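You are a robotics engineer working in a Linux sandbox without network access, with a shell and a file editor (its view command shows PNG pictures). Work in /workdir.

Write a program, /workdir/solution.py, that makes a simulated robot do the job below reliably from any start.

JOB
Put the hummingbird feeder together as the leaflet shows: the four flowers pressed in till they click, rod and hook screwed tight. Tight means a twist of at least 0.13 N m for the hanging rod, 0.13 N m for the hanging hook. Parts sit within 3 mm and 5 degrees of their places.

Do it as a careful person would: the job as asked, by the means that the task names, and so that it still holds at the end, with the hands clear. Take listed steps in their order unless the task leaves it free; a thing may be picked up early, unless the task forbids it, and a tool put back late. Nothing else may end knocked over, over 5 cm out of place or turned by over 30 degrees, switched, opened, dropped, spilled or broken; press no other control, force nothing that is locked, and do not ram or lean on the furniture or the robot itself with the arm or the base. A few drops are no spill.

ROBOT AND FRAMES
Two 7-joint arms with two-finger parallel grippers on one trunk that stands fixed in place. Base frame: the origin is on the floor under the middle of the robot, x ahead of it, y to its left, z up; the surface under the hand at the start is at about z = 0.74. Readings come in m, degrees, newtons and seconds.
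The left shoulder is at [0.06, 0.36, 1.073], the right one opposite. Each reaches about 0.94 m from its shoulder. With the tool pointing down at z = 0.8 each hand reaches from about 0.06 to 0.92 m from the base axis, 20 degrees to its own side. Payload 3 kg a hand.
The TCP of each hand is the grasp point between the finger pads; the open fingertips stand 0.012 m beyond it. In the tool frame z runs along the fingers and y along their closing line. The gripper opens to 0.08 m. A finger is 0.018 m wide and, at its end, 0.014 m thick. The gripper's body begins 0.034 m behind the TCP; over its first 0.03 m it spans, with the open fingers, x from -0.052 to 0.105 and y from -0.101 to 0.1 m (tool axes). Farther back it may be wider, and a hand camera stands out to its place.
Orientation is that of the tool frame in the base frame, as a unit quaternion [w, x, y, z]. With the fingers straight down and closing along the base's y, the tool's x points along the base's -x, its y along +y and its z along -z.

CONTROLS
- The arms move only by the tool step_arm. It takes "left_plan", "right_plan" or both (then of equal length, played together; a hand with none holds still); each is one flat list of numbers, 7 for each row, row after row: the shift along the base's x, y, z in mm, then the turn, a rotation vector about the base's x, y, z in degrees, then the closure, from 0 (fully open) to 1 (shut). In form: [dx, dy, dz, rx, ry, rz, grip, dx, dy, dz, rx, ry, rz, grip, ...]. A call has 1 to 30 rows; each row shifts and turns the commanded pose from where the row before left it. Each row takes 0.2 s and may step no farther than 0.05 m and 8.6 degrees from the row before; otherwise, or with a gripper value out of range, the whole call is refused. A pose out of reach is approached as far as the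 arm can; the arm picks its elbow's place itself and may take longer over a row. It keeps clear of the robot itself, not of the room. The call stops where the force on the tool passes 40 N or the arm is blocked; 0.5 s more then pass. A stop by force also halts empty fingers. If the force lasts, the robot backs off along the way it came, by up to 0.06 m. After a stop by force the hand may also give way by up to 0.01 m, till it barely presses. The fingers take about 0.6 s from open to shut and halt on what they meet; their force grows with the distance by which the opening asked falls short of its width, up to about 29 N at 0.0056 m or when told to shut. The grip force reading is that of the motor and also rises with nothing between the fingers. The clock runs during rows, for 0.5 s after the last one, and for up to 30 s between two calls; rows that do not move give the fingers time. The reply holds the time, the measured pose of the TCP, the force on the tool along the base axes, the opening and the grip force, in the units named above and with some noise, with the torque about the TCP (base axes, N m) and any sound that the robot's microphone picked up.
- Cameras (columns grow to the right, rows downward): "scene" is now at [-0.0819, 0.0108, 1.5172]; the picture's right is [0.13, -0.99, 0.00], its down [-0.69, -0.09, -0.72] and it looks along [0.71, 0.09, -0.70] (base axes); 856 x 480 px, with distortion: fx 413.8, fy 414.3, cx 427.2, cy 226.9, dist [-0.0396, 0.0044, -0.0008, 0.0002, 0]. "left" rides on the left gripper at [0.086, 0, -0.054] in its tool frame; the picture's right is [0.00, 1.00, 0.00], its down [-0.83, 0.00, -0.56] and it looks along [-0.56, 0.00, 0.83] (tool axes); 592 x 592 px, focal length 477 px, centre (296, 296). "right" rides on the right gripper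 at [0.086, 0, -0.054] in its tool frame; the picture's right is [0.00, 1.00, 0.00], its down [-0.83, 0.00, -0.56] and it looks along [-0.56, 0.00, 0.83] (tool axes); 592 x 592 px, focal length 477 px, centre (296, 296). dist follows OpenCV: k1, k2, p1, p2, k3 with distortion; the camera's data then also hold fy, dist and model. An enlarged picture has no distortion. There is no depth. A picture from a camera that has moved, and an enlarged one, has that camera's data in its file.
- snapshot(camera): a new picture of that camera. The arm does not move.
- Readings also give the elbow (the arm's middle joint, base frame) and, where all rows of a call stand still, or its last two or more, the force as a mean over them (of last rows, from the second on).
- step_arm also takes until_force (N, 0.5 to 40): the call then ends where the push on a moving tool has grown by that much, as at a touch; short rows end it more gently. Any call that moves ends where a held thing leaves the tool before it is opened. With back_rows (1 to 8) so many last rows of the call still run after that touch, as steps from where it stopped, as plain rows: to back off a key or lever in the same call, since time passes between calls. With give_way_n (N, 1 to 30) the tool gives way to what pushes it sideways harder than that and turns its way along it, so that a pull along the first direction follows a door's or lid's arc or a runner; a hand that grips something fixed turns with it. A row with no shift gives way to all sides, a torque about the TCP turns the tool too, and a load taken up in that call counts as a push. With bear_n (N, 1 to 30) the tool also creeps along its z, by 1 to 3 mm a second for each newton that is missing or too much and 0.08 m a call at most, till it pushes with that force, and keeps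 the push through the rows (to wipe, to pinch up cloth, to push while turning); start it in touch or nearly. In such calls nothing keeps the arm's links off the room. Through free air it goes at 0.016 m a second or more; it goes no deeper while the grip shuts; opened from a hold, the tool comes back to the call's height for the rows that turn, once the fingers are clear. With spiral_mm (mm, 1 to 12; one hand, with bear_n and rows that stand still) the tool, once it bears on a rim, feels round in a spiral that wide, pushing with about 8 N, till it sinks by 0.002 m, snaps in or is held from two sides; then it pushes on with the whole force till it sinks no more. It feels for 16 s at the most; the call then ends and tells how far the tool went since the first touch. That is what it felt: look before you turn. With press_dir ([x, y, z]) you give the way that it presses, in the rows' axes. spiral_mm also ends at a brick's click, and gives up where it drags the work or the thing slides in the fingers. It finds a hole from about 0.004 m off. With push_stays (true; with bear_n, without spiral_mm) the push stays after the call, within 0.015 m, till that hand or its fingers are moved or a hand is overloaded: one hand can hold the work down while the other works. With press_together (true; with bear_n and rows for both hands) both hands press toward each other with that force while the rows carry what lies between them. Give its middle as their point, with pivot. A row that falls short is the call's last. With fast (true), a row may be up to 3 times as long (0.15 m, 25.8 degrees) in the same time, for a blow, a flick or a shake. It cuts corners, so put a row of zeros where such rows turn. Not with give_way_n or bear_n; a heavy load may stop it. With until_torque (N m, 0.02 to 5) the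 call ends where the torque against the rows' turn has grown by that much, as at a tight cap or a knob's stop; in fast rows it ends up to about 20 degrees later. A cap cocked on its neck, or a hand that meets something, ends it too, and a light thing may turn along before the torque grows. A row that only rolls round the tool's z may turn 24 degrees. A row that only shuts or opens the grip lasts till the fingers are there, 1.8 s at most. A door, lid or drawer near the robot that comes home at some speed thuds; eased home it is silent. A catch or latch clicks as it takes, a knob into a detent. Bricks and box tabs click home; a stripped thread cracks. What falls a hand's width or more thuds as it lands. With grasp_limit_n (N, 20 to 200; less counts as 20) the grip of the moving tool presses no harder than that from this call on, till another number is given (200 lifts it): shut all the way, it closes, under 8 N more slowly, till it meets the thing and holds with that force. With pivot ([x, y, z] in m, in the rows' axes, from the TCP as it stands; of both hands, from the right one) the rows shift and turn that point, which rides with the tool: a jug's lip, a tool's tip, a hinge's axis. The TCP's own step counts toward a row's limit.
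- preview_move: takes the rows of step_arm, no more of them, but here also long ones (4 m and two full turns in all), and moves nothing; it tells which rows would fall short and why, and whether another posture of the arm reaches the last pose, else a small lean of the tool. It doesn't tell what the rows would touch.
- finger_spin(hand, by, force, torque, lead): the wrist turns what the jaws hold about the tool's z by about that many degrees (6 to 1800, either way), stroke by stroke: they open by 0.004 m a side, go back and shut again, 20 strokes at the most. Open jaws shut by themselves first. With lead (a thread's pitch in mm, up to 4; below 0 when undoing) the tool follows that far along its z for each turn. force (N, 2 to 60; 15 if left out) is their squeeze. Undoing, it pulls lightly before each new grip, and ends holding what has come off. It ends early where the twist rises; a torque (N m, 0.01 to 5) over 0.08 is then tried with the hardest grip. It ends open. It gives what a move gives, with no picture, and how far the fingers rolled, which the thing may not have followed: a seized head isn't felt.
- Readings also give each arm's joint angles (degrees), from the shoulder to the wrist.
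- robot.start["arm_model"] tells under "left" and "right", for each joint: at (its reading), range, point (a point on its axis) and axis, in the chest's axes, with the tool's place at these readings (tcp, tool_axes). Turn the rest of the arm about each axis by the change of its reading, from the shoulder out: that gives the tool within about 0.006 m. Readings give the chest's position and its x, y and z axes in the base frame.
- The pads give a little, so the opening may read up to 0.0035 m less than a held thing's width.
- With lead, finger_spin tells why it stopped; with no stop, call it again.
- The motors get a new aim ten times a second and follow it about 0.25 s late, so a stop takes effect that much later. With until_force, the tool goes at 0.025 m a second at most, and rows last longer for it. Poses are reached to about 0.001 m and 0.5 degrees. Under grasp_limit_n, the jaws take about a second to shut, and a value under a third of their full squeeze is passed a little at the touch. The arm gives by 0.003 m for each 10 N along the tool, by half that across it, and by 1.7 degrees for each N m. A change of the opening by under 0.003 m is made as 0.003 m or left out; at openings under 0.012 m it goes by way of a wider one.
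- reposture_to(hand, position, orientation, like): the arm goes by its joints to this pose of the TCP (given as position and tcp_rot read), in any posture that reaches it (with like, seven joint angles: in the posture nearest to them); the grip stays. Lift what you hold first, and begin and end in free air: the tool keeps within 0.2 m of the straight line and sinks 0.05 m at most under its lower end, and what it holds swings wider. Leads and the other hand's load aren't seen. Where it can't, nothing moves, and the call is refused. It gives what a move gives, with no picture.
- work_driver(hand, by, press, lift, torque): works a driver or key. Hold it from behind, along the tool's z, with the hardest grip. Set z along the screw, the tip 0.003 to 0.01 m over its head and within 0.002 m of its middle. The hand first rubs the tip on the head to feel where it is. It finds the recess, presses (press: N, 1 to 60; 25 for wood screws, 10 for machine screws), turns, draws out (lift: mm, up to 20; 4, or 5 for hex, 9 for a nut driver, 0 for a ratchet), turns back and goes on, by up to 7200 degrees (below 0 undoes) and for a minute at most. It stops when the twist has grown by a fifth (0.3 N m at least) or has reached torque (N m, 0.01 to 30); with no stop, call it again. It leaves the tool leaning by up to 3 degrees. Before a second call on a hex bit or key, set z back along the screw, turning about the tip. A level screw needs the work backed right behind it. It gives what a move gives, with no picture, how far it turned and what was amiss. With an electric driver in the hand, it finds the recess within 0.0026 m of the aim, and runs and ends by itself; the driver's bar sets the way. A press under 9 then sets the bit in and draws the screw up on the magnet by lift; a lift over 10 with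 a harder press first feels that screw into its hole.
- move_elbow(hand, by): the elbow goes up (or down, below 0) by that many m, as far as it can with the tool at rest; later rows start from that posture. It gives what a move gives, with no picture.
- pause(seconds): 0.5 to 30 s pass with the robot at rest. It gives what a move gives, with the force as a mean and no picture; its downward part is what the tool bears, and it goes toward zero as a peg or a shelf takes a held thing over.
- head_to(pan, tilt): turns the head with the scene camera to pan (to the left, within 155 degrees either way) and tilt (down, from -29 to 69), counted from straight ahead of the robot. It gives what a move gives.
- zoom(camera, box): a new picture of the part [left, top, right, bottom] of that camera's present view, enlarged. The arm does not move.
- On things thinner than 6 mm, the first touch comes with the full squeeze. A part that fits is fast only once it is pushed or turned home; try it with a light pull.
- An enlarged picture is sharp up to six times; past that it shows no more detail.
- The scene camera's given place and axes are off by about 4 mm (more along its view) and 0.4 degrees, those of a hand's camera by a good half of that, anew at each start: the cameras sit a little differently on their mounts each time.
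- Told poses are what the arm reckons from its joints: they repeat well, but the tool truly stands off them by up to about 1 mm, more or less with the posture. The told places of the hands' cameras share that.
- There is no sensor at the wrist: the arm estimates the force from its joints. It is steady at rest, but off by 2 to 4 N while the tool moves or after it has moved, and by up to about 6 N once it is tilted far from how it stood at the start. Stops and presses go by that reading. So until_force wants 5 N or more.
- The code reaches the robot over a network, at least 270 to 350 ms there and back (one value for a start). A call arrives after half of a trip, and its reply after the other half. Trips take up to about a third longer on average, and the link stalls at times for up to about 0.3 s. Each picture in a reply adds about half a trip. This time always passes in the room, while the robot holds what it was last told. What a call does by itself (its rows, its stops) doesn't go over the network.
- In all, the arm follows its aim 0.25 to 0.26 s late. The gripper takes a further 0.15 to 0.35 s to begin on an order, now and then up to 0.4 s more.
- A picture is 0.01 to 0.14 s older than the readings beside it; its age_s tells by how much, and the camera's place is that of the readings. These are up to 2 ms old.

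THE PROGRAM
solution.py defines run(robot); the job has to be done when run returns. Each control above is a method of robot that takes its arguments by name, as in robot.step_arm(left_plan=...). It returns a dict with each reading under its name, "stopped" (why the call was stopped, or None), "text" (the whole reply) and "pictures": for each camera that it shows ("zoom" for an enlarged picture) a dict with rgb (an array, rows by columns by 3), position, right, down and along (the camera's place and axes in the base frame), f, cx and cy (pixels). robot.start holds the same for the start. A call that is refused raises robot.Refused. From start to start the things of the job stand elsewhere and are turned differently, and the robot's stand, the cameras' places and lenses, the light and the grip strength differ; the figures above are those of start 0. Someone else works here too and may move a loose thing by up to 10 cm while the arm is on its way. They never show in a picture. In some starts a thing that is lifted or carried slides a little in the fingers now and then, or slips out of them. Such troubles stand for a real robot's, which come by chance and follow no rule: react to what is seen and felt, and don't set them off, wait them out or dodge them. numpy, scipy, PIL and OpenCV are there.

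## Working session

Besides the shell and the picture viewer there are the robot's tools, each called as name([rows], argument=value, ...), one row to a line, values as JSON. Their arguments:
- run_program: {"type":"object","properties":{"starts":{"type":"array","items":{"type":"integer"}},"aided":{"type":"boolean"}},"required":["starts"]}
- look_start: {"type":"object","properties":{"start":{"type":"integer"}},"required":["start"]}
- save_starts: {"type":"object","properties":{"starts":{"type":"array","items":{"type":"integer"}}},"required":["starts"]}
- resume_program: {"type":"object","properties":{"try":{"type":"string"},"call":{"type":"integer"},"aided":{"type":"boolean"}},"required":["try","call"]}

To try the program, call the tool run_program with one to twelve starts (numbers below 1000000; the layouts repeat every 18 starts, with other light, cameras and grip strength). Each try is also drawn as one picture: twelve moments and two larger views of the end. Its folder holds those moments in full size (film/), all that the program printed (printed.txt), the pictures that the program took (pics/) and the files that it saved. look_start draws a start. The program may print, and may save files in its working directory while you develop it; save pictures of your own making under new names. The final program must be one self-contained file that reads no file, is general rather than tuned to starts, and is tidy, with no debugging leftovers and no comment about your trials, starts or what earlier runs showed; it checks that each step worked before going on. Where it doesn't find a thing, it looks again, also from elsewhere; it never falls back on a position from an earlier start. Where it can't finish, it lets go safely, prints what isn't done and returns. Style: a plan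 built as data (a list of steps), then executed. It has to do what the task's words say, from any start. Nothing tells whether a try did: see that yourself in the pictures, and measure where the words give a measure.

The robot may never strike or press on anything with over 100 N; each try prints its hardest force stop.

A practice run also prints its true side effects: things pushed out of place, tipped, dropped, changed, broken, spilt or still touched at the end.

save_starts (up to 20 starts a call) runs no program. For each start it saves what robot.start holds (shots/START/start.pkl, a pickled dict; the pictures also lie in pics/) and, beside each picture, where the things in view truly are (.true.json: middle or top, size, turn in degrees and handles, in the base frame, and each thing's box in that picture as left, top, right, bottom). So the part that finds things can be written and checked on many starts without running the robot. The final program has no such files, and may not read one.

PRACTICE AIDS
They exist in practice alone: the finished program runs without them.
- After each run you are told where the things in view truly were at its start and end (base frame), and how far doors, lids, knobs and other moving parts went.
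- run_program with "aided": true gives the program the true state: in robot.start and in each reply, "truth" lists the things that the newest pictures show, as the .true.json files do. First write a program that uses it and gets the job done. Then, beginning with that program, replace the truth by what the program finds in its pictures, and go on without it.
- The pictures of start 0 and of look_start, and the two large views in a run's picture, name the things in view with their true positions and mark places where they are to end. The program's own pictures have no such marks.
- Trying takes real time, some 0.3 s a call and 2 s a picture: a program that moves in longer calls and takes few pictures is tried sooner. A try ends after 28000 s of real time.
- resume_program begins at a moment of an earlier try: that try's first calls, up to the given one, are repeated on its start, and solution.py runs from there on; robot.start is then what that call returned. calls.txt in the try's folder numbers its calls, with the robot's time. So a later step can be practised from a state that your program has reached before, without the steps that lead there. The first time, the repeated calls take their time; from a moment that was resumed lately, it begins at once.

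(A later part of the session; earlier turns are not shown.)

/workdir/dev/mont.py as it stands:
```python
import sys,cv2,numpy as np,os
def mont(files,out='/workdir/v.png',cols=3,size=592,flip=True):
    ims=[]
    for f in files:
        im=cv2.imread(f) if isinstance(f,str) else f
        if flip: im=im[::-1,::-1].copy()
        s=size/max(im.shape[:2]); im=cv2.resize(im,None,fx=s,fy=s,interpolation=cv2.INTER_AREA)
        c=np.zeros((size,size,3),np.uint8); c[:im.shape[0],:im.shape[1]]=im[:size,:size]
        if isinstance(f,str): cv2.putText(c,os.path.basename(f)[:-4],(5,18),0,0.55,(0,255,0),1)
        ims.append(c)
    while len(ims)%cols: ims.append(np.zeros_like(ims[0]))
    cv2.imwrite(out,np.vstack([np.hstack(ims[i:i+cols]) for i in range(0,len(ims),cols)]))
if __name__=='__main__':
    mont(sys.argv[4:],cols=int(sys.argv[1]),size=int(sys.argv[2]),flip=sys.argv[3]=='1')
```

```bash
cd /workdir; sed -n 271,540p dev/p8*.py; cat dev/x_log.py; cat dev/dv.py
```

```text
        if step.base is None:
            dish = next((thing for thing in scene.loose if thing.shape is DISH), None)
            spots, gaps = scene.free_spots(0.096, np.arange(0, 0.24, 0.01), but=dish)
            stretch = np.max([norm(spots - hand.arm.points[0] * [1, 1, 0] - UP * TABLE) for hand in self.hands], 0)
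            return pose(spots[[np.argmax(np.minimum(gaps, 0.08) - 0.1 * stretch - np.maximum(stretch - 0.74, 0))]])
        seats = scene.mounted(step.base)[0].pose @ pose(np.array(step.seats) * MM)
        return np.array([T for T in seats if all(norm(place(T) - place(t.pose)) > 0.01 for t in scene.mounted(FLOWER))])

    def bring(self, hand, step):
        """Carries the load to above a seat; returns that seat."""
        seats = self.seats(step)
        best = self.planner.delivery(hand, hand.hold, hand.seat, seats)
        if best is None:
            raise Trouble(f"the {hand.name} hand cannot bring the {step.shape.name} to its place")
        self.travel(hand, shifted(best.pose, UP * (step.rim * MM + HOVER)), best.posture)
        return seats[np.argmin(norm(place(seats) - place(hand.load.pose)))]

    def watch(self, hand, seat):
        """Sets the other hand where its camera sees the load and its seat."""
        watcher, part = self.other(hand), hand.load
        points = np.vstack([carry(part.pose, part.shape.sparse[part.shape.sparse[:, 2] < 0.025]),
                            place(seat) + circle(0.02, 0.01, n=16)])
        best = self.planner.lookout(hand, points)
        if best is None:
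            raise Trouble(f"the {watcher.name} hand finds no place to watch from")
        watcher.jaws(WIDE)
        self.travel(watcher, best.pose, best.posture, yielding=False)

    def align(self, hand, base, offset):
        """Brings the load upright over its seat on the base; returns the seat as seen, or None if that isn't near."""
        for _ in range(4):
            held, found = self.compare(hand, hand.load, base)
            if held.score < SURE:
                self.sight_load(hand)
                continue
            hand.seat, seat = inverse(hand.pose) @ held.pose, carry(found.pose, offset)
            if found.score < SURE * 0.75 or norm((seat - place(held.pose))[:2]) > 0.015:
                return None
            goal = pose([*seat[:2], place(held.pose)[2]], axes(upright(held.pose))) @ inverse(hand.seat)
            shift, spin = difference(hand.pose, goal)
            if norm(shift) < 3 * MM and norm(spin) < 2.5:
                return seat
            hand.settle(goal)
        raise Trouble(f"the {hand.load.shape.name} does not line up with the {base.shape.name}")

    def regain_feeder(self, hand):
        """Looks for the feeder, with the load kept in the hand."""
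        hand.step(UP * 0.04)
        for centre, azimuths in self.sweeps(feeder_first=True):
            if self.find_feeder(self.overlook(centre, azimuths), centre, hand.load):
                return
        raise Trouble("the feeder is not where it was")

    def seated(self, thing, step, height):
        """Whether a thing stands upright on one of the step's seats, at the most so many mm too high."""
        gaps = place(thing.pose) - place(self.seats(step))
        return (thing.shape is step.shape and angle(axis(thing.pose), UP) < 5
                and np.any((norm(gaps[:, :2]) < 6 * MM) & (gaps[:, 2] < height * MM)))

    def insert(self, step):
        """Gets the part into its seat; returns the hand, which still holds it, and the part as it will be when home."""
        for thing in self.scene.loose:
            if self.seated(thing, step, step.entered + 2):
                return self.grasp([thing], step).hand, self.homed(thing, step)
        hand, base = self.fetch(step), self.scene.mounted(step.base)[0]
        offset = None
        for poke in POKES:
            if offset is None:
                seat = self.bring(hand, step)
                offset = place(inverse(base.pose) @ seat)
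                self.watch(hand, seat)
            seat = self.align(hand, base, offset)
            if seat is None:
                self.regain_feeder(hand)
                offset = None
                continue
            above = pose(seat + poke + UP * (step.rim * MM + 3 * MM), axes(upright(hand.load.pose))) @ inverse(hand.seat)
            hand.move(shifted(above, UP * 2 * MM), until_force=10)
            if norm(place(above) - place(hand.pose)) > 5 * MM:
                raise Trouble(f"the {step.shape.name} met something above its place")
            hand.settle(above)
            for _ in range(2):
                hand.step(-UP * (place(hand.load.pose)[2] - seat[2] + MM), until_force=6)
                if place(hand.load.pose)[2] - seat[2] < step.entered * MM:
                    return hand, self.homed(hand.load, step)
            hand.move(shifted(above, UP * (HOVER - 3 * MM)))
        raise Trouble(f"the {step.shape.name} does not go onto the {step.base.name}")

    def homed(self, thing, step):
        """The thing as it is when it is home in the nearest seat."""
        seats = place(self.seats(step))
        return Thing(thing.shape, pose(seats[np.argmin(norm(seats - place(thing.pose)))], axes(upright(thing.pose))))

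    def leave(self, hand, part, step):
        """Lets go of a part and checks that it stays in its seat."""
        self.withdraw(hand, hand.hold.opening)
        seen = Thing(part.shape, part.pose)
        self.sight(hand, seen, (2, 2, 2, 3, 3, 8))
        if not self.seated(seen, step, 2.2):
            raise Trouble(f"the {part.shape.name} does not sit in its place")
        self.scene.feeder.append(self.homed(seen, step))

    def set_out(self, step):
        """Sets the dish where both hands can work on it."""
        hand = self.fetch(step)
        dish, seat = hand.load, self.bring(hand, step)
        hand.step(-UP * (place(dish.pose)[2] - TABLE + 2 * MM), until_force=6)
        self.withdraw(hand, hand.hold.opening)
        dish.pose = seat
        self.sight(hand, dish, STANDING)
        self.scene.feeder.append(dish)

    def set_on(self, step):
        """Lays a part on its seat."""
        self.leave(*self.insert(step), step)

    def press_in(self, step):
        """Presses a part into its seat till it clicks; one that was in already stays silent under the hardest push."""
        self.link.heard = ""
        hand, part = self.insert(step)
        for force in (18, 26, 35):
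            hand.step(-UP * 0.02, pace=0.002, until_force=force)
            if "snap" in self.link.heard or "click" in self.link.heard:
                self.scene.feeder.append(part)
                return self.withdraw(hand, hand.hold.opening)
        self.leave(hand, part, step)

    # ------------------------------------------------------------ screwing

    def screw_on(self, step):
        """Screws a part down till the whole feeder turns along with it, at last under a firm push against the table."""
        if not self.scene.mounted(step.shape):
            self.start_thread(self.insert(step)[0])
        part = self.scene.mounted(step.shape)[0]
        hand = self.come_over(part)
        for _ in range(30):
            spin = self.stroke(hand, part, 225 if hand.spare > 240 else 135, LIGHT)
            if abs(spin) > 8 and self.seated(part, step, 1.6) and abs(self.stroke(hand, part, 45, FIRM)) > 12:
                self.stroke(hand, part, 45, HARD)
                return self.withdraw(hand, LOOSE)
        raise Trouble(f"the {part.shape.name} does not get tight")

    def start_thread(self, hand):
        """Turns the part as far as the wrist goes, so that its thread takes before it is let go."""
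        part = hand.load
        self.park(self.other(hand), False)
        hand.roll(-np.clip(hand.spare - 15, 5, 230), about=place(part.pose), bear_n=LIGHT, press_dir=[0, 0, -1])
        self.scene.feeder.append(part)
        self.withdraw(hand, LOOSE)

    def come_over(self, part):
        """Sets a hand round a part on the feeder, with open jaws and its wrist wound back."""
        poses = upright(part.pose) @ HOLDS[part.shape][0].grips
        found = [(option.cost + 3 * norm(place(hand.pose) - part.middle) + abs(hand.arm.spare(option.posture) - 80) / 50, hand, option)
                 for hand in self.hands for option in self.planner.options(hand, poses, np.zeros(len(poses)))]
        if not found:
            raise Trouble(f"the {part.shape.name} is out of reach")
        _, hand, best = min(found, key=lambda entry: entry[0])
        self.park(self.other(hand))
        hand.jaws(LOOSE)
        self.travel(hand, backed(best.pose, APPROACH), best.posture)
        self.sight_screw(hand, part)
        hand.move(shifted(self.screw_grip(hand, part), UP * 5 * MM), until_force=9)
        if norm(place(hand.pose) - place(self.screw_grip(hand, part))) > 0.02:
            raise Trouble(f"the {hand.name} hand met something short of the {part.shape.name}")
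        self.rewind(hand, part)
        return hand

    def screw_grip(self, hand, part):
        """The upright grip on a part that is nearest to the hand's pose."""
        spin = wrapped(heading(axes(part.pose) @ X) - hand.azimuth, 180) if part.shape.repeat else 0
        return pose(carry(part.pose, place(HOLDS[part.shape][0].grips[0])), tool(hand.azimuth + spin))

    def sight_screw(self, hand, part):
        """Checks that a part stands on its thread; returns where."""
        starts = [T @ pose(R=turn(UP, spin)) for T in hand.nudged(part.pose) for spin in ((0, 20) if part.shape.repeat else (0,))]
        try:
            self.sight(hand, part, (3, 3, 1, 1, 1, 10), starts)
        except Trouble:
            self.scene.feeder.remove(part)
            self.scene.loose.append(part)
            raise
        part.pose = upright(part.pose)
        return place(part.pose)

    def rewind(self, hand, part):
        """Turns the open hand back by half a turn, with a look from either side; returns how far the feeder has turned."""
        scene, spots = self.scene, [self.sight_screw(hand, part)]
        if hand.spare < 160:
            hand.roll(180, first=place(self.screw_grip(hand, part)) - place(hand.pose) + UP * 8 * MM)
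            spots.append(self.sight_screw(hand, part))
        seen, cover = pose(np.mean(spots, 0), axes(part.pose)), scene.mounted(COVER)[0]
        scene.shift_feeder(cover, pose(place(seen), axes(cover.pose)))
        spin = scene.turn_feeder([hand.look()], 45)
        part.pose = seen
        return spin

    def stroke(self, hand, part, degrees, push):
        """One turn of the part under a push; returns how far the feeder turned along."""
        hand.move(self.screw_grip(hand, part))
        hand.take(part, HOLDS[part.shape][0], HOLDS[part.shape][0].grips[0])
        if push == LIGHT:
            hand.roll(-degrees, bear_n=push)
        else:
            hand.rows([STILL] * 4 + [(0 * X, -UP * degrees / 12)] * 12 + [STILL], bear_n=push)
            hand.rows([STILL] * 8, bear_n=3)
        hand.jaws(LOOSE)
        return self.rewind(hand, part)


# ---------------------------------------------------------------- the plan

# seats: places on the base; rim: height over the seat at which the part first meets the base; entered: height at
# which it is surely in (all mm).
Step = namedtuple("Step", "text skill shape base seats rim entered", defaults=(None, None, 0, 0))
PLAN = [
    Step("set the dish out", Builder.set_out, DISH),
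    Step("put the cover on the dish", Builder.set_on, COVER, DISH, [(0, 0, 28)], rim=22, entered=3),
    *(Step(f"press in flower {number}", Builder.press_in, FLOWER, COVER, PORTS, rim=8.6, entered=4)
      for number in (1, 2, 3, 4)),
    Step("screw the rod on", Builder.screw_on, ROD, COVER, [(0, 0, 24)], rim=12, entered=9),
    Step("slip the ant moat onto the rod", Builder.set_on, MOAT, ROD, [(0, 0, 94)], rim=35, entered=3),
    Step("screw the hook on", Builder.screw_on, HOOK, ROD, [(0, 0, 119)], rim=10, entered=7.5),
]
ATTEMPTS = 7


def patiently(action):
    """Repeats an action that may be interrupted by further trouble."""
    for _ in range(3):
        try:
            return action()
        except Trouble as trouble:
            print(f"  {trouble}")


def carry_out(builder, step):
    builder.planner.misses.clear()
    for attempt in range(ATTEMPTS):
        try:
            if attempt or not builder.scene.things:
                builder.survey(step)
            step.skill(builder, step)
            return True
        except Trouble as trouble:
            print(f"{step.text}: {trouble}")
            patiently(builder.recover)
    return False


def run(robot):
    builder = Builder(robot)
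    for hand in builder.hands:
        hand.calibrate()
    for number, step in enumerate(PLAN):
        if not carry_out(builder, step):
            print("Not done:", "; ".join(later.text for later in PLAN[number:]))
            break
        print("Done:", step.text)
    for hand in builder.hands:
        patiently(lambda: builder.park(hand))


# ================================================================ development only
import pickle, traceback, functools, os
np.set_printoptions(precision=4,suppress=True,linewidth=200)
G=dict(n=0,depth=0,B=None,k=0)
def now(): return f"[{G['n']:4d} {float(G['B'].link.state['clock']) if G['B'] else 0:6.1f}]"
def say(*a):
    with open('log.txt','a') as f: f.write(now()+' '*(G['depth']+1)+' '.join(str(x) for x in a)+'\n')
_print=print
def print(*a,**k):
    say('##',*a)
    if not str(a[0]).startswith('Done'): _print(now(),*a)
def mm(v): return np.round(np.asarray(v)/MM,1).tolist()
def desc(T): return f"{mm(place(T))} t{angle(axis(T),UP):.1f} h{heading(axes(T)@X):.0f}"
_call=Link.call
def call(self,control,**kw):
    try: r=_call(self,control,**kw)
    except Refusal as e: say('REFUSED',str(e)[:200]); raise
    G['n']+=1
    if self.state['clock']>LIMIT: _print('LIMIT'); raise SystemExit
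    extra=[l for l in r['text'].split('\n') if l and not l.startswith(('left','right','chest','head ','clock','picture','The picture'))]
    if (r['stopped'] or any('heard' in l for l in extra)) :
        h='left' if 'left_plan' in kw or kw.get('hand')=='left' else 'right'
        say('  ~',control,h,{k:v for k,v in kw.items() if 'plan' not in k and k not in('like','position','orientation','hand')},' | '.join(extra).replace('the force on the tool changed by as much as was asked','force').split('; the commanded')[0][:150],'F',r.get(h+'_force'),'at',mm(r.get(h+'_position')))
    return r
Link.call=call
def overlay(name,views,items):
    ims=[]
    for view in views:
        im=(255*(np.clip(view.rgb[:,:,::-1],0,255)/255.)**0.8).astype(np.uint8).copy()
        for shape,T in items:
            for pts,n,ft in edges(shape,T,view):
                for u in view.project(pts): cv2.circle(im,tuple(np.round(u*16).astype(int)),12,(255,255,0),-1,cv2.LINE_AA,4)
        ims.append(cv2.resize(im,(592,592)))
    cv2.imwrite(f"v{G['n']:04d}_{name}.jpg",np.hstack(ims))
def dump(name,**kw):
    def lite(v):
        v=copy.copy(v); v.features={}; v.rgb=cv2.imencode('.png',np.clip(v.rgb*.8,0,255).astype(np.uint8))[1]; return v.__dict__
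    kw['views']=[[lite(v) for v in vs] for vs in kw['views']]
    pickle.dump(kw,open(f"d{G['n']:04d}_{name}.pkl",'wb'))
def traced(cls,name,show=None):
    f=getattr(cls,name)
    @functools.wraps(f)
    def g(self,*a,**k):
        tag=' '.join(x.name if isinstance(x,(Hand,Shape)) else x.shape.name if isinstance(x,Thing) else '' for x in a).strip()
        if show is None: say(name,tag)
        G['depth']+=1
        try: r=f(self,*a,**k)
        finally: G['depth']-=1
        if show: say(name,tag,'->',show(r,self,*a))
        return r
    setattr(cls,name,g)
for n in 'survey hand_over put_down recover park start_thread come_over regain_feeder leave'.split(): traced(Builder,n)
traced(Builder,'find_feeder',lambda r,s,*a:(r,s.scene.feeder and desc(s.scene.feeder[-1].pose)))
traced(Builder,'overlook',lambda r,s,c,az:(c[:2],[h.calibrated for h in s.hands]))
traced(Builder,'stroke',lambda r,s,h,p,d,f:f"{d:.0f} push {f} spin {r} part {desc(p.pose)} spare {h.spare:.0f} az {h.azimuth:.0f} {angles(s)}")
def angles(B):
    if 'truth' not in B.link.state: return ''
    t={x['name'].split()[-1]:x for x in B.link.state['truth']}; y=lambda k:t[k]['yaw'] if k in t else np.nan
    return f"TRUE at {mm(t['cover']['centre'])[:2] if 'cover' in t else ''} cover {y('cover')} rod-cover {wrapped(y('rod')-y('cover'))} hook-cover {wrapped(y('hook')-y('cover'))}"
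traced(Builder,'travel',lambda r,s,h,*a:f"{mm(place(h.pose))} t{angle(axis(h.pose),-UP):.0f} az{h.azimuth:.0f} q{h.joints.round().astype(int).tolist()}")
traced(Builder,'insert',lambda r,s,st:f"load {desc(r[0].load.pose)} seat {desc(r[1].pose)}")
traced(Hand,'take',lambda r,s,*a:f"{s.opening/MM:.1f}")
traced(Scene,'add',lambda r,s,t:desc(t.pose))
traced(Planner,'pickup',lambda w,s,*a:w and f"{w.hand.name} {w.use} hold{HOLDS[w.thing.shape].index(w.hold)} cost {w.cost:.1f} {desc(w.thing.pose)}")
traced(Planner,'meeting',lambda w,s,*a:w and f"cost {w.cost:.1f}")
traced(Planner,'lookout',lambda w,s,*a:w and f"cost {w.cost:.1f}")
_best=best_fit
def best_fit(shape,starts,views,*how,**o):
    f=_best(shape,starts,views,*how,**o); G['last']=(shape,starts,views,how,o,f); return f
_sight=Builder.sight
def sight(self,hand,thing,doubt,starts=None):
    before=thing.pose
    try: _sight(self,hand,thing,doubt,starts)
    finally:
        shape,st,views,how,o,f=G['last']; d=inverse(hand.pose)
        say('sight',hand.name,shape.name,f'{f.score:.2f} moved(tool)',mm(carry(d@f.pose,shape.middle)-carry(d@before,shape.middle)),f'{angle(axis(before),axis(f.pose)):.1f}deg',desc(f.pose))
        overlay('sight_'+shape.name,views,[(shape,f.pose)])
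        dump('sight',views=[views],shape=shape.name,starts=st,doubt=doubt,pose=f.pose,hand=hand.pose)
Builder.sight=sight
_compare=Builder.compare
def compare(self,hand,part,base):
    p0,b0=part.pose,base.pose
    fits=_compare(self,hand,part,base)
    say('compare',part.shape.name,f'{fits[0].score:.2f} {fits[1].score:.2f} part',desc(fits[0].pose),'by',mm(place(fits[0].pose)-place(p0)),'base',desc(fits[1].pose),'by',mm(place(fits[1].pose)-place(b0)))
    overlay('compare_'+part.shape.name,fits[1].views,[(base.shape,fits[1].pose),(part.shape,fits[0].pose)])
    dump('compare',views=[f.views for f in fits],shapes=[part.shape.name,base.shape.name],starts=[p0,b0],poses=[f.pose for f in fits],hand=hand.pose)
    return fits
Builder.compare=compare
SHAPES={s.name:s for s in (FLOWER,ROD,HOOK,MOAT,COVER,DISH,BOARD)}
class Pk(pickle.Pickler):
    def persistent_id(s,o):
        if isinstance(o,Shape): return ('shape',o.name)
        if isinstance(o,Hold): return next(('hold',k.name,v.index(o)) for k,v in HOLDS.items() if o in v)
        if isinstance(o,Link): return ('link',)
        if isinstance(o,type) and o.__name__ in ('Thing','Scene','Hand','Arm'): return ('class',o.__name__)
class Un(pickle.Unpickler):
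    def persistent_load(s,p): return SHAPES[p[1]] if p[0]=='shape' else HOLDS[SHAPES[p[1]]][p[2]] if p[0]=='hold' else s.link if p[0]=='link' else globals()[p[1]]
def truths(B,names):
    if 'truth' not in B.link.state: return
    B.link.call('snapshot',camera='scene'); B.link.call('pause',seconds=.5)
    for t in B.link.state['truth']:
        if any(n in t['name'] for n in names): say('   TRUTH',t['name'],mm(t['centre']),'yaw',t.get('yaw'),'tilt',t.get('tilt'))
_carry=carry_out
def carry_out(B,step):
    G['B']=B; k=[s is step for s in PLAN].index(True)
    if k<RESUME[1]: return True
    Pk(open(f'state{k}.pkl','wb')).dump((B.scene,B.hands,B.link.state['arm_model'],G['n']))
    say('=====',k,step.text)
    try: ok=_carry(B,step)
    except Exception:
        _print(traceback.format_exc()[-900:]); raise SystemExit
    truths(B,[step.shape.name,'dish'])
    if k>=STOP: raise SystemExit
    return ok
RESUME=(None,0); STOP=99; LIMIT=1500
_run=run
def run(robot):
    try:
        if not RESUME[0]: return _run(robot)
        link=Link(robot); u=Un(open(f'{RESUME[0]}/state{RESUME[1]}.pkl','rb')); u.link=link
        B=Builder.__new__(Builder); B.link=link; B.scene,B.hands,link.state['arm_model'],G['n']=u.load(); G['B']=B
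        B.planner=Planner(B.scene,B.hands); B.other=B.planner.other; link.call('pause',seconds=.5)
        for step in PLAN:
            if not carry_out(B,step): break
        for hand in B.hands: B.park(hand)
    except SystemExit: pass
import sys,pickle,glob,os
sys.path.insert(0,'/workdir/dev')
for f in sorted(glob.glob('/workdir/dev/p[1-8]_*.py')): exec(compile(open(f).read(),f,'exec'))
from mont import mont
np.set_printoptions(precision=4,suppress=True,linewidth=160)
def load(f): return pickle.load(open(f,'rb'))
def draw(view,items,crop=None):
    im=(255*(np.clip(view.rgb[:,:,::-1],0,255)/255.)**0.8).astype(np.uint8).copy()
    for shape,T in items:
        for pts,n,ft in edges(shape,T,view):
            for u in view.project(pts): cv2.circle(im,tuple(np.round(u*16).astype(int)),12,(255,255,0),-1,cv2.LINE_AA,4)
    return im
def V(d,b=1.): return View(d['pic'],d['camera'],d['screens'],b)
def bal(d):
    im=cv2.blur(d['pic']['rgb'][:400].astype(np.float32),(5,5))+1; return TABLE_HUE/np.median((im/im[...,1:2]).reshape(-1,3),0)
def survey_data(s): return load(glob.glob(f'/workdir/runs/02[345]_start{s}/survey.pkl')[0])
def scatter(sets,xr,yr,size=560,step=.2,xs=None):
    im=np.full((size,size,3),255,np.uint8); f=lambda x,y:(((np.asarray(x)-xr[0])/(xr[1]-xr[0])*size).astype(int),(size-(np.asarray(y)-yr[0])/(yr[1]-yr[0])*size).astype(int))
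    for x in np.arange(xr[0],xr[1],xs or step): u=int(f(x,0)[0]); cv2.line(im,(u,0),(u,size),(220,220,220)); cv2.putText(im,f'{x:.1f}',(u,size-4),0,.35,(0,0,0))
    for y in np.arange(yr[0],yr[1],step): v=int(f(0,y)[1]); cv2.line(im,(0,v),(size,v),(220,220,220)); cv2.putText(im,f'{y:.1f}',(0,v),0,.35,(0,0,0))
    for x,y,c in sets:
        u,v=f(x,y); k=(u>=0)&(u<size)&(v>=0)&(v<size); im[v[k],u[k]]=c
    return im
SHAPES={s.name:s for s in (FLOWER,ROD,HOOK,MOAT,COVER,DISH,BOARD)}
def undump(f):
    d=load(f); out=[]
    for vs in d['views']:
        o=[]
        for w in vs:
            v=View.__new__(View); v.__dict__.update(w); v.rgb=cv2.imdecode(w['rgb'],1).astype(np.float32)/.8; v.features={}; o.append(v)
        out.append(o)
    d['views']=out; return d
def mm(v): return np.round(np.asarray(v)/MM,1).tolist()
def desc(T): return f"{mm(place(T))} t{angle(axis(T),UP):.1f} h{heading(axes(T)@X):.0f}"
class Rb: pass
class Un(pickle.Unpickler):
    def persistent_load(s,p): return SHAPES[p[1]] if p[0]=='shape' else HOLDS[SHAPES[p[1]]][p[2]] if p[0]=='hold' else s.link if p[0]=='link' else globals()[p[1]]
def state(run,k):
    r=Rb(); r.start=load(f"/workdir/shots/{int(run.split('start')[1])%18}/start.pkl"); link=Link(r); u=Un(open(f'/workdir/runs/{run}/state{k}.pkl','rb')); u.link=link
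    B=Builder.__new__(Builder); B.link=link; B.scene,B.hands,link.state['arm_model'],n=u.load(); B.planner=Planner(B.scene,B.hands); B.other=B.planner.other
    return B
def put(hand,T,q=None):
    if q is None: q=hand.arm.postures(T)[0][0]
    x,y,z,w=Rot.from_matrix(axes(T)).as_quat(); hand.link.state.update({hand.name+'_position':place(T),hand.name+'_tcp_rot':[w,x,y,z],hand.name+'_joint angles':q})
```

```bash
cd /workdir/runs; ls -d 041*; for s in 20; do echo == $s; grep -v "^\[.*sight \|compare " 041_start$s/log.txt | cut -c1-220 | tail -120; done
```

```text
041_start18
041_start20
041_start21
041_start22
041_start23
041_start24
041_start25
041_start26
041_start27
041_start28
041_start29
041_start30
== 20
[ 354  566.2]  take rod -> 19.8
[ 357  574.7]  travel left -> [562.9, 191.9, 916.0] t0 az-166 q[17, 10, 2, 131, -1, 38, 33]
[ 357  574.7]  lookout left -> cost 3.4
[ 359  580.0]  travel right -> [668.6, 13.7, 941.0] t18 az-60 q[18, 38, 13, 84, 11, 60, -98]
[ 368  591.0]    ~ step_arm left {'until_force': 6} stopped in row 1 (left hand): force F [-0.2, 1.3, 2.1] at [567.5, 194.9, 894.9]
[ 368  591.0] insert  -> load [567.0, 195.5, 798.0] t0.4 h-179 seat [566.9, 194.1, 791.9] t0.0 h-179
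[ 368  591.0] start_thread left
[ 368  591.0]  park right
[ 369  594.1]   travel right -> [449.9, -450.4, 1020.3] t0 az-180 q[-8, -22, -5, 150, -2, 52, -12]
[ 372  604.8] come_over rod
[ 372  604.8]  park right
[ 372  604.8]   travel right -> [449.9, -450.2, 1020.4] t0 az-180 q[-8, -22, -5, 150, -2, 53, -12]
[ 375  610.7]  travel left -> [569.4, 194.8, 944.6] t0 az28 q[9, 8, 9, 129, -2, 43, -133]
[ 383  622.9]  take rod -> 19.4
[ 389  632.4] stroke left rod -> 225 push 7 spin -0.5 part [569.2, 196.6, 796.1] t0.0 h84 spare 210 az 163 TRUE at [569.0, 196.0] cover 13.0 rod-cover -17.0 hook-cover 136.0
[ 391  636.8]  take rod -> 19.4
[ 397  645.0] stroke left rod -> 135 push 7 spin -0.5 part [569.7, 197.0, 796.7] t0.0 h-51 spare 254 az -152 TRUE at [570.0, 197.0] cover 12.0 rod-cover -150.0 hook-cover 137.0
[ 399  650.1]  take rod -> 19.4
[ 405  659.4] stroke left rod -> 225 push 7 spin -1.0 part [570.3, 196.8, 795.3] t0.0 h83 spare 210 az 163 TRUE at [570.0, 196.0] cover 11.0 rod-cover -14.0 hook-cover 138.0
[ 407  664.3]  take rod -> 19.4
[ 413  672.8] stroke left rod -> 135 push 7 spin -0.5 part [570.5, 196.2, 795.9] t0.0 h-50 spare 255 az -152 TRUE at [571.0, 196.0] cover 11.0 rod-cover -149.0 hook-cover 138.0
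[ 415  677.5]  take rod -> 19.4
[ 421  687.0] stroke left rod -> 225 push 7 spin 0.0 part [571.3, 196.4, 794.5] t0.0 h82 spare 212 az 163 TRUE at [571.0, 196.0] cover 11.0 rod-cover -14.0 hook-cover 138.0
[ 423  692.0]  take rod -> 19.4
[ 429  700.4] stroke left rod -> 135 push 7 spin -0.5 part [571.0, 195.6, 794.7] t0.0 h-51 spare 255 az -152 TRUE at [571.0, 196.0] cover 10.0 rod-cover -148.0 hook-cover 139.0
[ 431  705.2]  take rod -> 19.4
[ 437  714.6] stroke left rod -> 225 push 7 spin -0.5 part [571.5, 196.0, 793.5] t0.0 h84 spare 213 az 163 TRUE at [571.0, 196.0] cover 10.0 rod-cover -13.0 hook-cover 139.0
[ 439  719.5]  take rod -> 19.4
[ 445  727.8] stroke left rod -> 135 push 7 spin 0.0 part [572.0, 195.7, 793.4] t0.0 h-52 spare 257 az -152 TRUE at [572.0, 196.0] cover 9.0 rod-cover -147.0 hook-cover 140.0
[ 447  732.6]  take rod -> 19.4
[ 453  742.0] stroke left rod -> 225 push 7 spin -2.0 part [572.0, 194.4, 792.6] t0.0 h82 spare 213 az 163 TRUE at [572.0, 195.0] cover 8.0 rod-cover -11.0 hook-cover 141.0
[ 455  746.9]  take rod -> 19.4
[ 461  755.5] stroke left rod -> 135 push 7 spin -0.5 part [572.1, 193.8, 792.6] t0.0 h-53 spare 257 az -152 TRUE at [572.0, 194.0] cover 7.0 rod-cover -145.0 hook-cover 142.0
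[ 463  759.7]  take rod -> 19.4
[ 469  769.2] stroke left rod -> 225 push 7 spin -18.5 part [571.4, 194.0, 791.9] t0.0 h84 spare 214 az 163 TRUE at [571.0, 194.0] cover -12.0 rod-cover 10.0 hook-cover 161.0
[ 471  773.6]  take rod -> 19.4
[ 476  781.8] stroke left rod -> 45 push 16 spin -34.0 part [571.3, 194.0, 791.4] t0.0 h40 spare 172 az 118 TRUE at [572.0, 195.0] cover -46.0 rod-cover 2.0 hook-cover -165.0
[ 478  786.8]  take rod -> 19.8
[ 485  799.1] stroke left rod -> 45 push 23 spin -20.0 part [572.0, 194.2, 791.5] t0.0 h-6 spare 300 az -107 TRUE at [572.0, 195.0] cover -66.0 rod-cover 1.0 hook-cover -145.0
[ 488  804.0]    TRUTH nectar dish [572.0, 194.0, 772.0] yaw -57.0 tilt 0
[ 488  804.0]    TRUTH hanging rod [572.0, 194.0, 856.0] yaw -65.0 tilt 0
[ 488  804.0] ## Done: screw the rod on
[ 488  804.0] ===== 7 slip the ant moat onto the rod
[ 488  804.0]  pickup  -> left mount hold0 cost 2.1 [872.3, 87.4, 740.2] t0.6 h-0
[ 492  814.2]  travel left -> [854.1, 106.0, 805.5] t30 az135 q[8, 65, 13, 66, 10, 25, -43]
[ 497  822.5]  take moat -> 48.2
[ 501  831.2]  travel left -> [572.7, 195.3, 955.8] t30 az56 q[0, 14, 10, 119, 28, 63, -130]
[ 501  831.2]  lookout left -> cost 3.1
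[ 502  834.7]  travel right -> [674.6, 16.7, 1064.6] t18 az-60 q[19, 34, 12, 73, 12, 75, -94]
[ 508  842.7]    ~ step_arm left {'until_force': 6} stopped in row 2 (left hand): force F [-2.1, 0.4, 1.1] at [572.1, 194.8, 931.9]
[ 509  844.0]    ~ step_arm left {'until_force': 6} stopped in row 1 (left hand): force F [-2.6, 0.1, -0.1] at [572.3, 194.9, 931.4]
[ 516  854.3]    ~ step_arm left {'until_force': 6} stopped in row 4 (left hand): force F [-1.0, -0.6, 0.6] at [573.1, 195.9, 907.8]
[ 516  854.3] insert  -> load [571.9, 194.2, 886.0] t0.4 h-82 seat [571.2, 194.1, 885.5] t0.0 h-82
[ 516  854.3] leave left moat
[ 521  860.2]    TRUTH nectar dish [572.0, 194.0, 772.0] yaw -57.0 tilt 0
[ 521  860.2]    TRUTH ant moat [573.0, 195.0, 898.0] yaw 71.0 tilt 0
[ 521  860.2] ## Done: slip the ant moat onto the rod
[ 521  860.2] ===== 8 screw the hook on
[ 521  860.2]  pickup  -> None
[ 521  860.2] recover 
[ 521  860.2] survey 
[ 523  865.2]   travel left -> [471.5, 348.1, 1114.4] t0 az130 q[2, -26, 0, 138, 0, 67, -48]
[ 524  868.4]   travel right -> [471.7, 41.0, 1114.6] t0 az-130 q[34, 3, 11, 108, 0, 69, -5]
[ 526  868.4]  overlook  -> (array([0.6   , 0.1941]), [True, True])
[ 526  868.4]  find_feeder  -> (True, '[571.3, 194.9, 885.5] t0.0 h-83')
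[ 528  868.4]  add board -> [733.6, 16.7, 740.0] t0.0 h-90
[ 530  868.4]  add hook -> [716.9, -0.6, 756.7] t99.5 h149
[ 530  868.4]  pickup  -> None
[ 530  868.4] recover 
[ 530  868.4] survey 
[ 530  868.4]   travel left -> [471.6, 348.1, 1115.2] t0 az130 q[2, -26, 0, 138, 0, 67, -48]
[ 530  868.4]   travel right -> [471.7, 41.0, 1114.6] t0 az-130 q[34, 3, 11, 108, 0, 69, -5]
[ 532  868.4]  overlook  -> (array([0.6   , 0.1949]), [True, True])
[ 532  868.4]  find_feeder  -> (True, '[571.3, 195.0, 885.5] t0.0 h-83')
[ 534  868.4]  add board -> [733.5, 16.5, 740.0] t0.0 h-90
[ 536  868.4]  add hook -> [716.9, -0.6, 756.8] t99.5 h149
[ 536  868.4]  pickup  -> None
[ 536  868.4] recover 
[ 536  868.4] survey 
[ 536  868.4]   travel left -> [471.6, 348.1, 1115.2] t0 az130 q[2, -26, 0, 138, 0, 67, -48]
[ 536  868.4]   travel right -> [471.7, 41.0, 1114.6] t0 az-130 q[34, 3, 11, 108, 0, 69, -5]
[ 538  868.4]  overlook  -> (array([0.6  , 0.195]), [True, True])
[ 538  868.4]  find_feeder  -> (True, '[571.2, 195.0, 885.5] t0.0 h-83')
[ 540  868.4]  add board -> [733.5, 16.6, 740.0] t0.0 h-90
[ 542  868.4]  add hook -> [716.8, -0.6, 756.8] t99.5 h149
[ 542  868.4]  pickup  -> None
[ 542  868.4] recover 
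[ 542  868.4] survey 
[ 542  868.4]   travel left -> [471.6, 348.1, 1115.2] t0 az130 q[2, -26, 0, 138, 0, 67, -48]
[ 542  868.4]   travel right -> [471.7, 41.0, 1114.6] t0 az-130 q[34, 3, 11, 108, 0, 69, -5]
[ 544  868.4]  overlook  -> (array([0.6  , 0.195]), [True, True])
[ 544  868.4]  find_feeder  -> (True, '[571.3, 194.9, 885.5] t0.0 h-83')
[ 546  868.4]  add board -> [733.5, 16.6, 740.0] t0.0 h-90
[ 548  868.4]  add hook -> [716.9, -0.6, 756.8] t99.5 h149
[ 548  868.4]  pickup  -> None
[ 548  868.4] recover 
[ 548  868.4] survey 
[ 548  868.4]   travel left -> [471.6, 348.1, 1115.2] t0 az130 q[2, -26, 0, 138, 0, 67, -48]
[ 548  868.4]   travel right -> [471.7, 41.0, 1114.6] t0 az-130 q[34, 3, 11, 108, 0, 69, -5]
[ 550  868.4]  overlook  -> (array([0.6   , 0.1949]), [True, True])
[ 550  868.4]  find_feeder  -> (True, '[571.3, 194.9, 885.5] t0.0 h-83')
[ 552  868.4]  add board -> [733.5, 16.6, 740.0] t0.0 h-90
[ 554  868.4]  add hook -> [716.9, -0.6, 756.8] t99.5 h149
[ 554  868.4]  pickup  -> None
[ 554  868.4] recover 
[ 554  868.4] survey 
[ 554  868.4]   travel left -> [471.6, 348.1, 1115.2] t0 az130 q[2, -26, 0, 138, 0, 67, -48]
[ 554  868.4]   travel right -> [471.7, 41.0, 1114.6] t0 az-130 q[34, 3, 11, 108, 0, 69, -5]
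[ 556  868.4]  overlook  -> (array([0.6   , 0.1949]), [True, True])
[ 556  868.4]  find_feeder  -> (True, '[571.2, 195.0, 885.5] t0.0 h-83')
[ 558  868.4]  add board -> [733.6, 16.6, 740.0] t0.0 h-90
[ 560  868.4]  add hook -> [716.8, -0.6, 756.8] t99.5 h149
[ 560  868.4]  pickup  -> None
[ 560  868.4] recover 
[ 562  913.2]    TRUTH hanging hook [732.0, 25.0, 756.0] yaw 149.0 tilt 99
[ 562  913.2] ## Not done: screw the hook on
[ 562  913.2] park left
[ 563  915.1]  travel left -> [450.0, 450.6, 1019.5] t0 az-180 q[-10, -22, -3, 150, -2, 52, -12]
[ 563  915.1] park right
[ 564  918.2]  travel right -> [450.5, -449.3, 1020.1] t0 az-180 q[-9, -22, -4, 150, -1, 52, -12]
```

```bash
cd /workdir/runs; grep -n "=====\|##" 041_start25/log.txt | cut -c1-200 | head -40; awk '/===== 7/{f=1} f' 041_start25/log.txt | cut -c1-200 | head -60; head -30 041_start25/log.txt | cut -c1-200
```

```text
1:[   2    0.0] ===== 0 set the dish out
29:[  45   63.1] ## Done: set the dish out
30:[  45   63.1] ===== 1 put the cover on the dish
45:[  71  105.6] ## Done: put the cover on the dish
46:[  71  105.6] ===== 2 press in flower 1
66:[  96  150.4] ## Done: press in flower 1
67:[  96  150.4] ===== 3 press in flower 2
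85:[ 124  200.6] ## Done: press in flower 2
86:[ 124  200.6] ===== 4 press in flower 3
105:[ 150  252.7] ## Done: press in flower 3
106:[ 150  252.7] ===== 5 press in flower 4
127:[ 180  302.9] ## Done: press in flower 4
128:[ 180  302.9] ===== 6 screw the rod on
154:[ 220  385.6] ## screw the rod on: the rod is not where it should be
212:[ 310  540.8] ## screw the rod on: the rod is not where it should be
259:[ 381  664.4] ## Done: screw the rod on
260:[ 381  664.4] ===== 7 slip the ant moat onto the rod
262:[ 381  664.4] ## slip the ant moat onto the rod: no moat is in sight and within reach
277:[ 396  680.9] ## slip the ant moat onto the rod: no moat is in sight and within reach
292:[ 410  699.8] ## slip the ant moat onto the rod: no moat is in sight and within reach
307:[ 424  720.0] ## slip the ant moat onto the rod: no moat is in sight and within reach
322:[ 438  741.1] ## slip the ant moat onto the rod: no moat is in sight and within reach
337:[ 452  761.4] ## slip the ant moat onto the rod: no moat is in sight and within reach
352:[ 466  781.5] ## slip the ant moat onto the rod: no moat is in sight and within reach
356:[ 468  787.8] ## Not done: slip the ant moat onto the rod; screw the hook on
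[ 381  664.4] ===== 7 slip the ant moat onto the rod
[ 381  664.4]  pickup  -> None
[ 381  664.4] ## slip the ant moat onto the rod: no moat is in sight and within reach
[ 381  664.4] recover 
[ 381  664.4] survey 
[ 383  668.2]   travel right -> [471.7, 25.2, 1115.3] t0 az-130 q[30, 1, 14, 111, 0, 68, -6]
[ 384  670.1]   travel left -> [471.4, 331.4, 1115.2] t0 az130 q[4, -26, 0, 138, 0, 68, -46]
[ 386  670.1]  overlook  -> (array([0.6   , 0.1786]), [True, True])
[ 386  670.1]  find_feeder  -> (True, '[559.8, 175.7, 789.1] t0.0 h13')
[ 390  670.1]  add moat -> [982.1, 232.7, 818.3] t165.4 h-32
[ 391  677.9]   travel right -> [601.3, -252.5, 1114.9] t0 az-130 q[13, -1, -2, 113, 0, 68, -39]
[ 392  680.9]   travel left -> [601.3, 53.8, 1114.9] t0 az130 q[22, 12, 8, 97, -2, 71, -19]
[ 394  680.9]  overlook  -> (array([ 0.73, -0.1 ]), [True, True])
[ 394  680.9]  find_feeder  -> (True, '[559.7, 176.1, 789.1] t0.0 h12')
[ 394  680.9]  add board -> [734.1, -84.9, 740.0] t0.0 h-90
[ 396  680.9]  add hook -> [612.3, -184.5, 750.7] t83.7 h114
[ 396  680.9]  pickup  -> None
[ 396  680.9] ## slip the ant moat onto the rod: no moat is in sight and within reach
[ 396  680.9] recover 
[ 396  680.9] survey 
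[ 397  688.4]   travel left -> [472.0, 328.3, 1115.3] t0 az130 q[4, -25, 1, 138, 0, 68, -46]
[ 398  690.2]   travel right -> [470.7, 24.7, 1115.2] t0 az-130 q[28, 1, 15, 111, 0, 68, -7]
[ 400  690.2]  overlook  -> (array([0.6   , 0.1761]), [True, True])
[ 400  690.2]  find_feeder  -> (True, '[560.0, 176.3, 789.1] t0.0 h13')
[ 404  690.2]  add moat -> [974.4, 234.0, 796.2] t50.3 h-7
[ 405  697.4]   travel right -> [601.3, -253.2, 1114.9] t0 az-130 q[12, -1, 0, 113, 0, 68, -39]
[ 406  699.8]   travel left -> [601.6, 52.3, 1114.3] t0 az130 q[19, 12, 11, 97, -2, 72, -19]
[ 408  699.8]  overlook  -> (array([ 0.73, -0.1 ]), [True, True])
[ 408  699.8]  find_feeder  -> (True, '[560.0, 175.6, 789.1] t0.0 h12')
[ 408  699.8]  add board -> [733.8, -85.7, 740.0] t0.0 h-90
[ 410  699.8]  add hook -> [612.5, -185.5, 750.7] t83.6 h114
[ 410  699.8]  pickup  -> None
[ 410  699.8] ## slip the ant moat onto the rod: no moat is in sight and within reach
[ 410  699.8] recover 
[ 410  699.8] survey 
[ 411  706.4]   travel left -> [472.0, 328.4, 1114.7] t0 az130 q[4, -25, 1, 138, 0, 67, -46]
[ 412  709.0]   travel right -> [472.6, 20.8, 1114.7] t0 az-130 q[27, 1, 16, 111, 0, 68, -7]
[ 414  709.0]  overlook  -> (array([0.6   , 0.1756]), [True, True])
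[ 414  709.0]  find_feeder  -> (True, '[559.8, 175.9, 789.1] t0.0 h12')
[ 418  709.0]  add moat -> [983.5, 232.4, 817.5] t165.4 h-39
[ 419  717.1]   travel right -> [601.8, -252.6, 1115.1] t0 az-130 q[11, -1, 0, 113, 0, 68, -39]
[ 420  720.0]   travel left -> [601.9, 53.6, 1114.9] t0 az130 q[19, 12, 11, 97, -2, 72, -19]
[ 422  720.0]  overlook  -> (array([ 0.73, -0.1 ]), [True, True])
[ 422  720.0]  find_feeder  -> (True, '[559.6, 175.9, 789.1] t0.0 h13')
[ 422  720.0]  add board -> [734.0, -84.9, 740.0] t0.0 h-90
[ 424  720.0]  add hook -> [612.3, -184.6, 750.7] t83.7 h114
[ 424  720.0]  pickup  -> None
[ 424  720.0] ## slip the ant moat onto the rod: no moat is in sight and within reach
[ 424  720.0] recover 
[ 424  720.0] survey 
[ 425  727.6]   travel left -> [471.7, 328.4, 1114.9] t0 az130 q[4, -25, 0, 138, 0, 67, -46]
[ 426  730.2]   travel right -> [472.5, 21.8, 1115.4] t0 az-130 q[26, 1, 17, 111, 0, 68, -7]
[ 428  730.2]  overlook  -> (array([0.6   , 0.1759]), [True, True])
[ 428  730.2]  find_feeder  -> (True, '[559.6, 176.3, 789.1] t0.0 h12')
[ 432  730.2]  add moat -> [973.3, 233.4, 796.3] t50.3 h-21
[ 433  738.1]   travel right -> [601.7, -252.3, 1114.8] t0 az-130 q[10, -1, 1, 113, 0, 68, -39]
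[ 434  741.1]   travel left -> [601.0, 54.4, 1114.7] t0 az130 q[23, 11, 7, 97, -1, 71, -20]
[ 436  741.1]  overlook  -> (array([ 0.73, -0.1 ]), [True, True])
[ 436  741.1]  find_feeder  -> (True, '[560.0, 175.9, 789.1] t0.0 h12')
[ 436  741.1]  add board -> [734.5, -85.2, 740.0] t0.0 h-90
[   2    0.0] ===== 0 set the dish out
[   2    0.0] survey 
[   4    5.1]   travel left -> [601.2, 433.7, 1115.5] t0 az130 q[2, -2, -9, 114, 0, 68, -58]
[   6    8.8]   travel right -> [601.9, 127.1, 1115.0] t0 az-130 q[37, 36, 7, 61, -4, 84, -6]
[  10    8.8]  overlook  -> (array([0.73, 0.28]), [True, True])
[  10    8.8]  find_feeder  -> (False, [])
[  10    8.8]  add cover -> [647.4, 431.5, 740.0] t0.0 h70
[  10    8.8]  add dish -> [777.3, 176.7, 740.0] t0.0 h-1
[  11   15.1]   travel right -> [601.2, -253.6, 1115.1] t0 az-130 q[13, -1, -2, 113, 0, 68, -39]
[  12   17.8]   travel left -> [601.8, 54.3, 1115.2] t0 az130 q[21, 12, 9, 97, -2, 72, -19]
[  14   17.8]  overlook  -> (array([ 0.73, -0.1 ]), [True, True])
[  14   17.8]  find_feeder  -> (False, [])
[  14   17.8]  add board -> [734.3, -85.0, 740.0] t0.0 h-90
[  16   17.8]  add rod -> [767.9, -85.4, 748.0] t0.1 h7
[  18   17.8]  add flower -> [836.1, -194.7, 740.1] t1.2 h59
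[  20   17.8]  add flower -> [764.3, 42.0, 740.1] t1.4 h129
[  22   17.8]  add flower -> [640.6, -40.2, 740.0] t0.6 h147
[  24   17.8]  add flower -> [733.0, -210.8, 740.1] t1.1 h-89
[  26   17.8]  add hook -> [613.1, -185.3, 750.7] t83.7 h114
[  28   17.8]  add moat -> [861.7, -125.4, 740.1] t0.2 h-128
[  28   17.8] pickup  -> left mount hold0 cost 2.0 [777.3, 176.7, 740.0] t0.0 h-1
[  30   38.3] travel left -> [777.1, 176.9, 837.6] t0 az-1 q[11, 51, 5, 77, -4, 53, -165]
[  31   38.3] sight left dish 1.00 moved(tool) [0.4, -0.1, -0.2] 0.1deg [777.7, 176.8, 740.3] t0.1 h-1
[  35   45.7] take dish -> 13.2
[  39   55.4] travel left -> [553.5, 169.8, 801.0] t0 az90 q[12, 25, 8, 131, -9, 25, -63]
[  40   57.2]   ~ step_arm left {'until_force': 6} stopped in row 2 (left hand): force F [0.4, -1.4, 0.8] at [554.0, 169.0, 787.3]
[  43   60.5] sight left dish 1.00 moved(tool) [-0.5, -0.2, -0.0] 0.0deg [553.7, 169.5, 740.0] t0.0 h1
[  45   63.1]    TRUTH nectar dish [554.0, 169.0, 772.0] yaw -15.0 tilt 0
[  45   63.1] ## Done: set the dish out
[  45   63.1] ===== 1 put the cover on the dish
```

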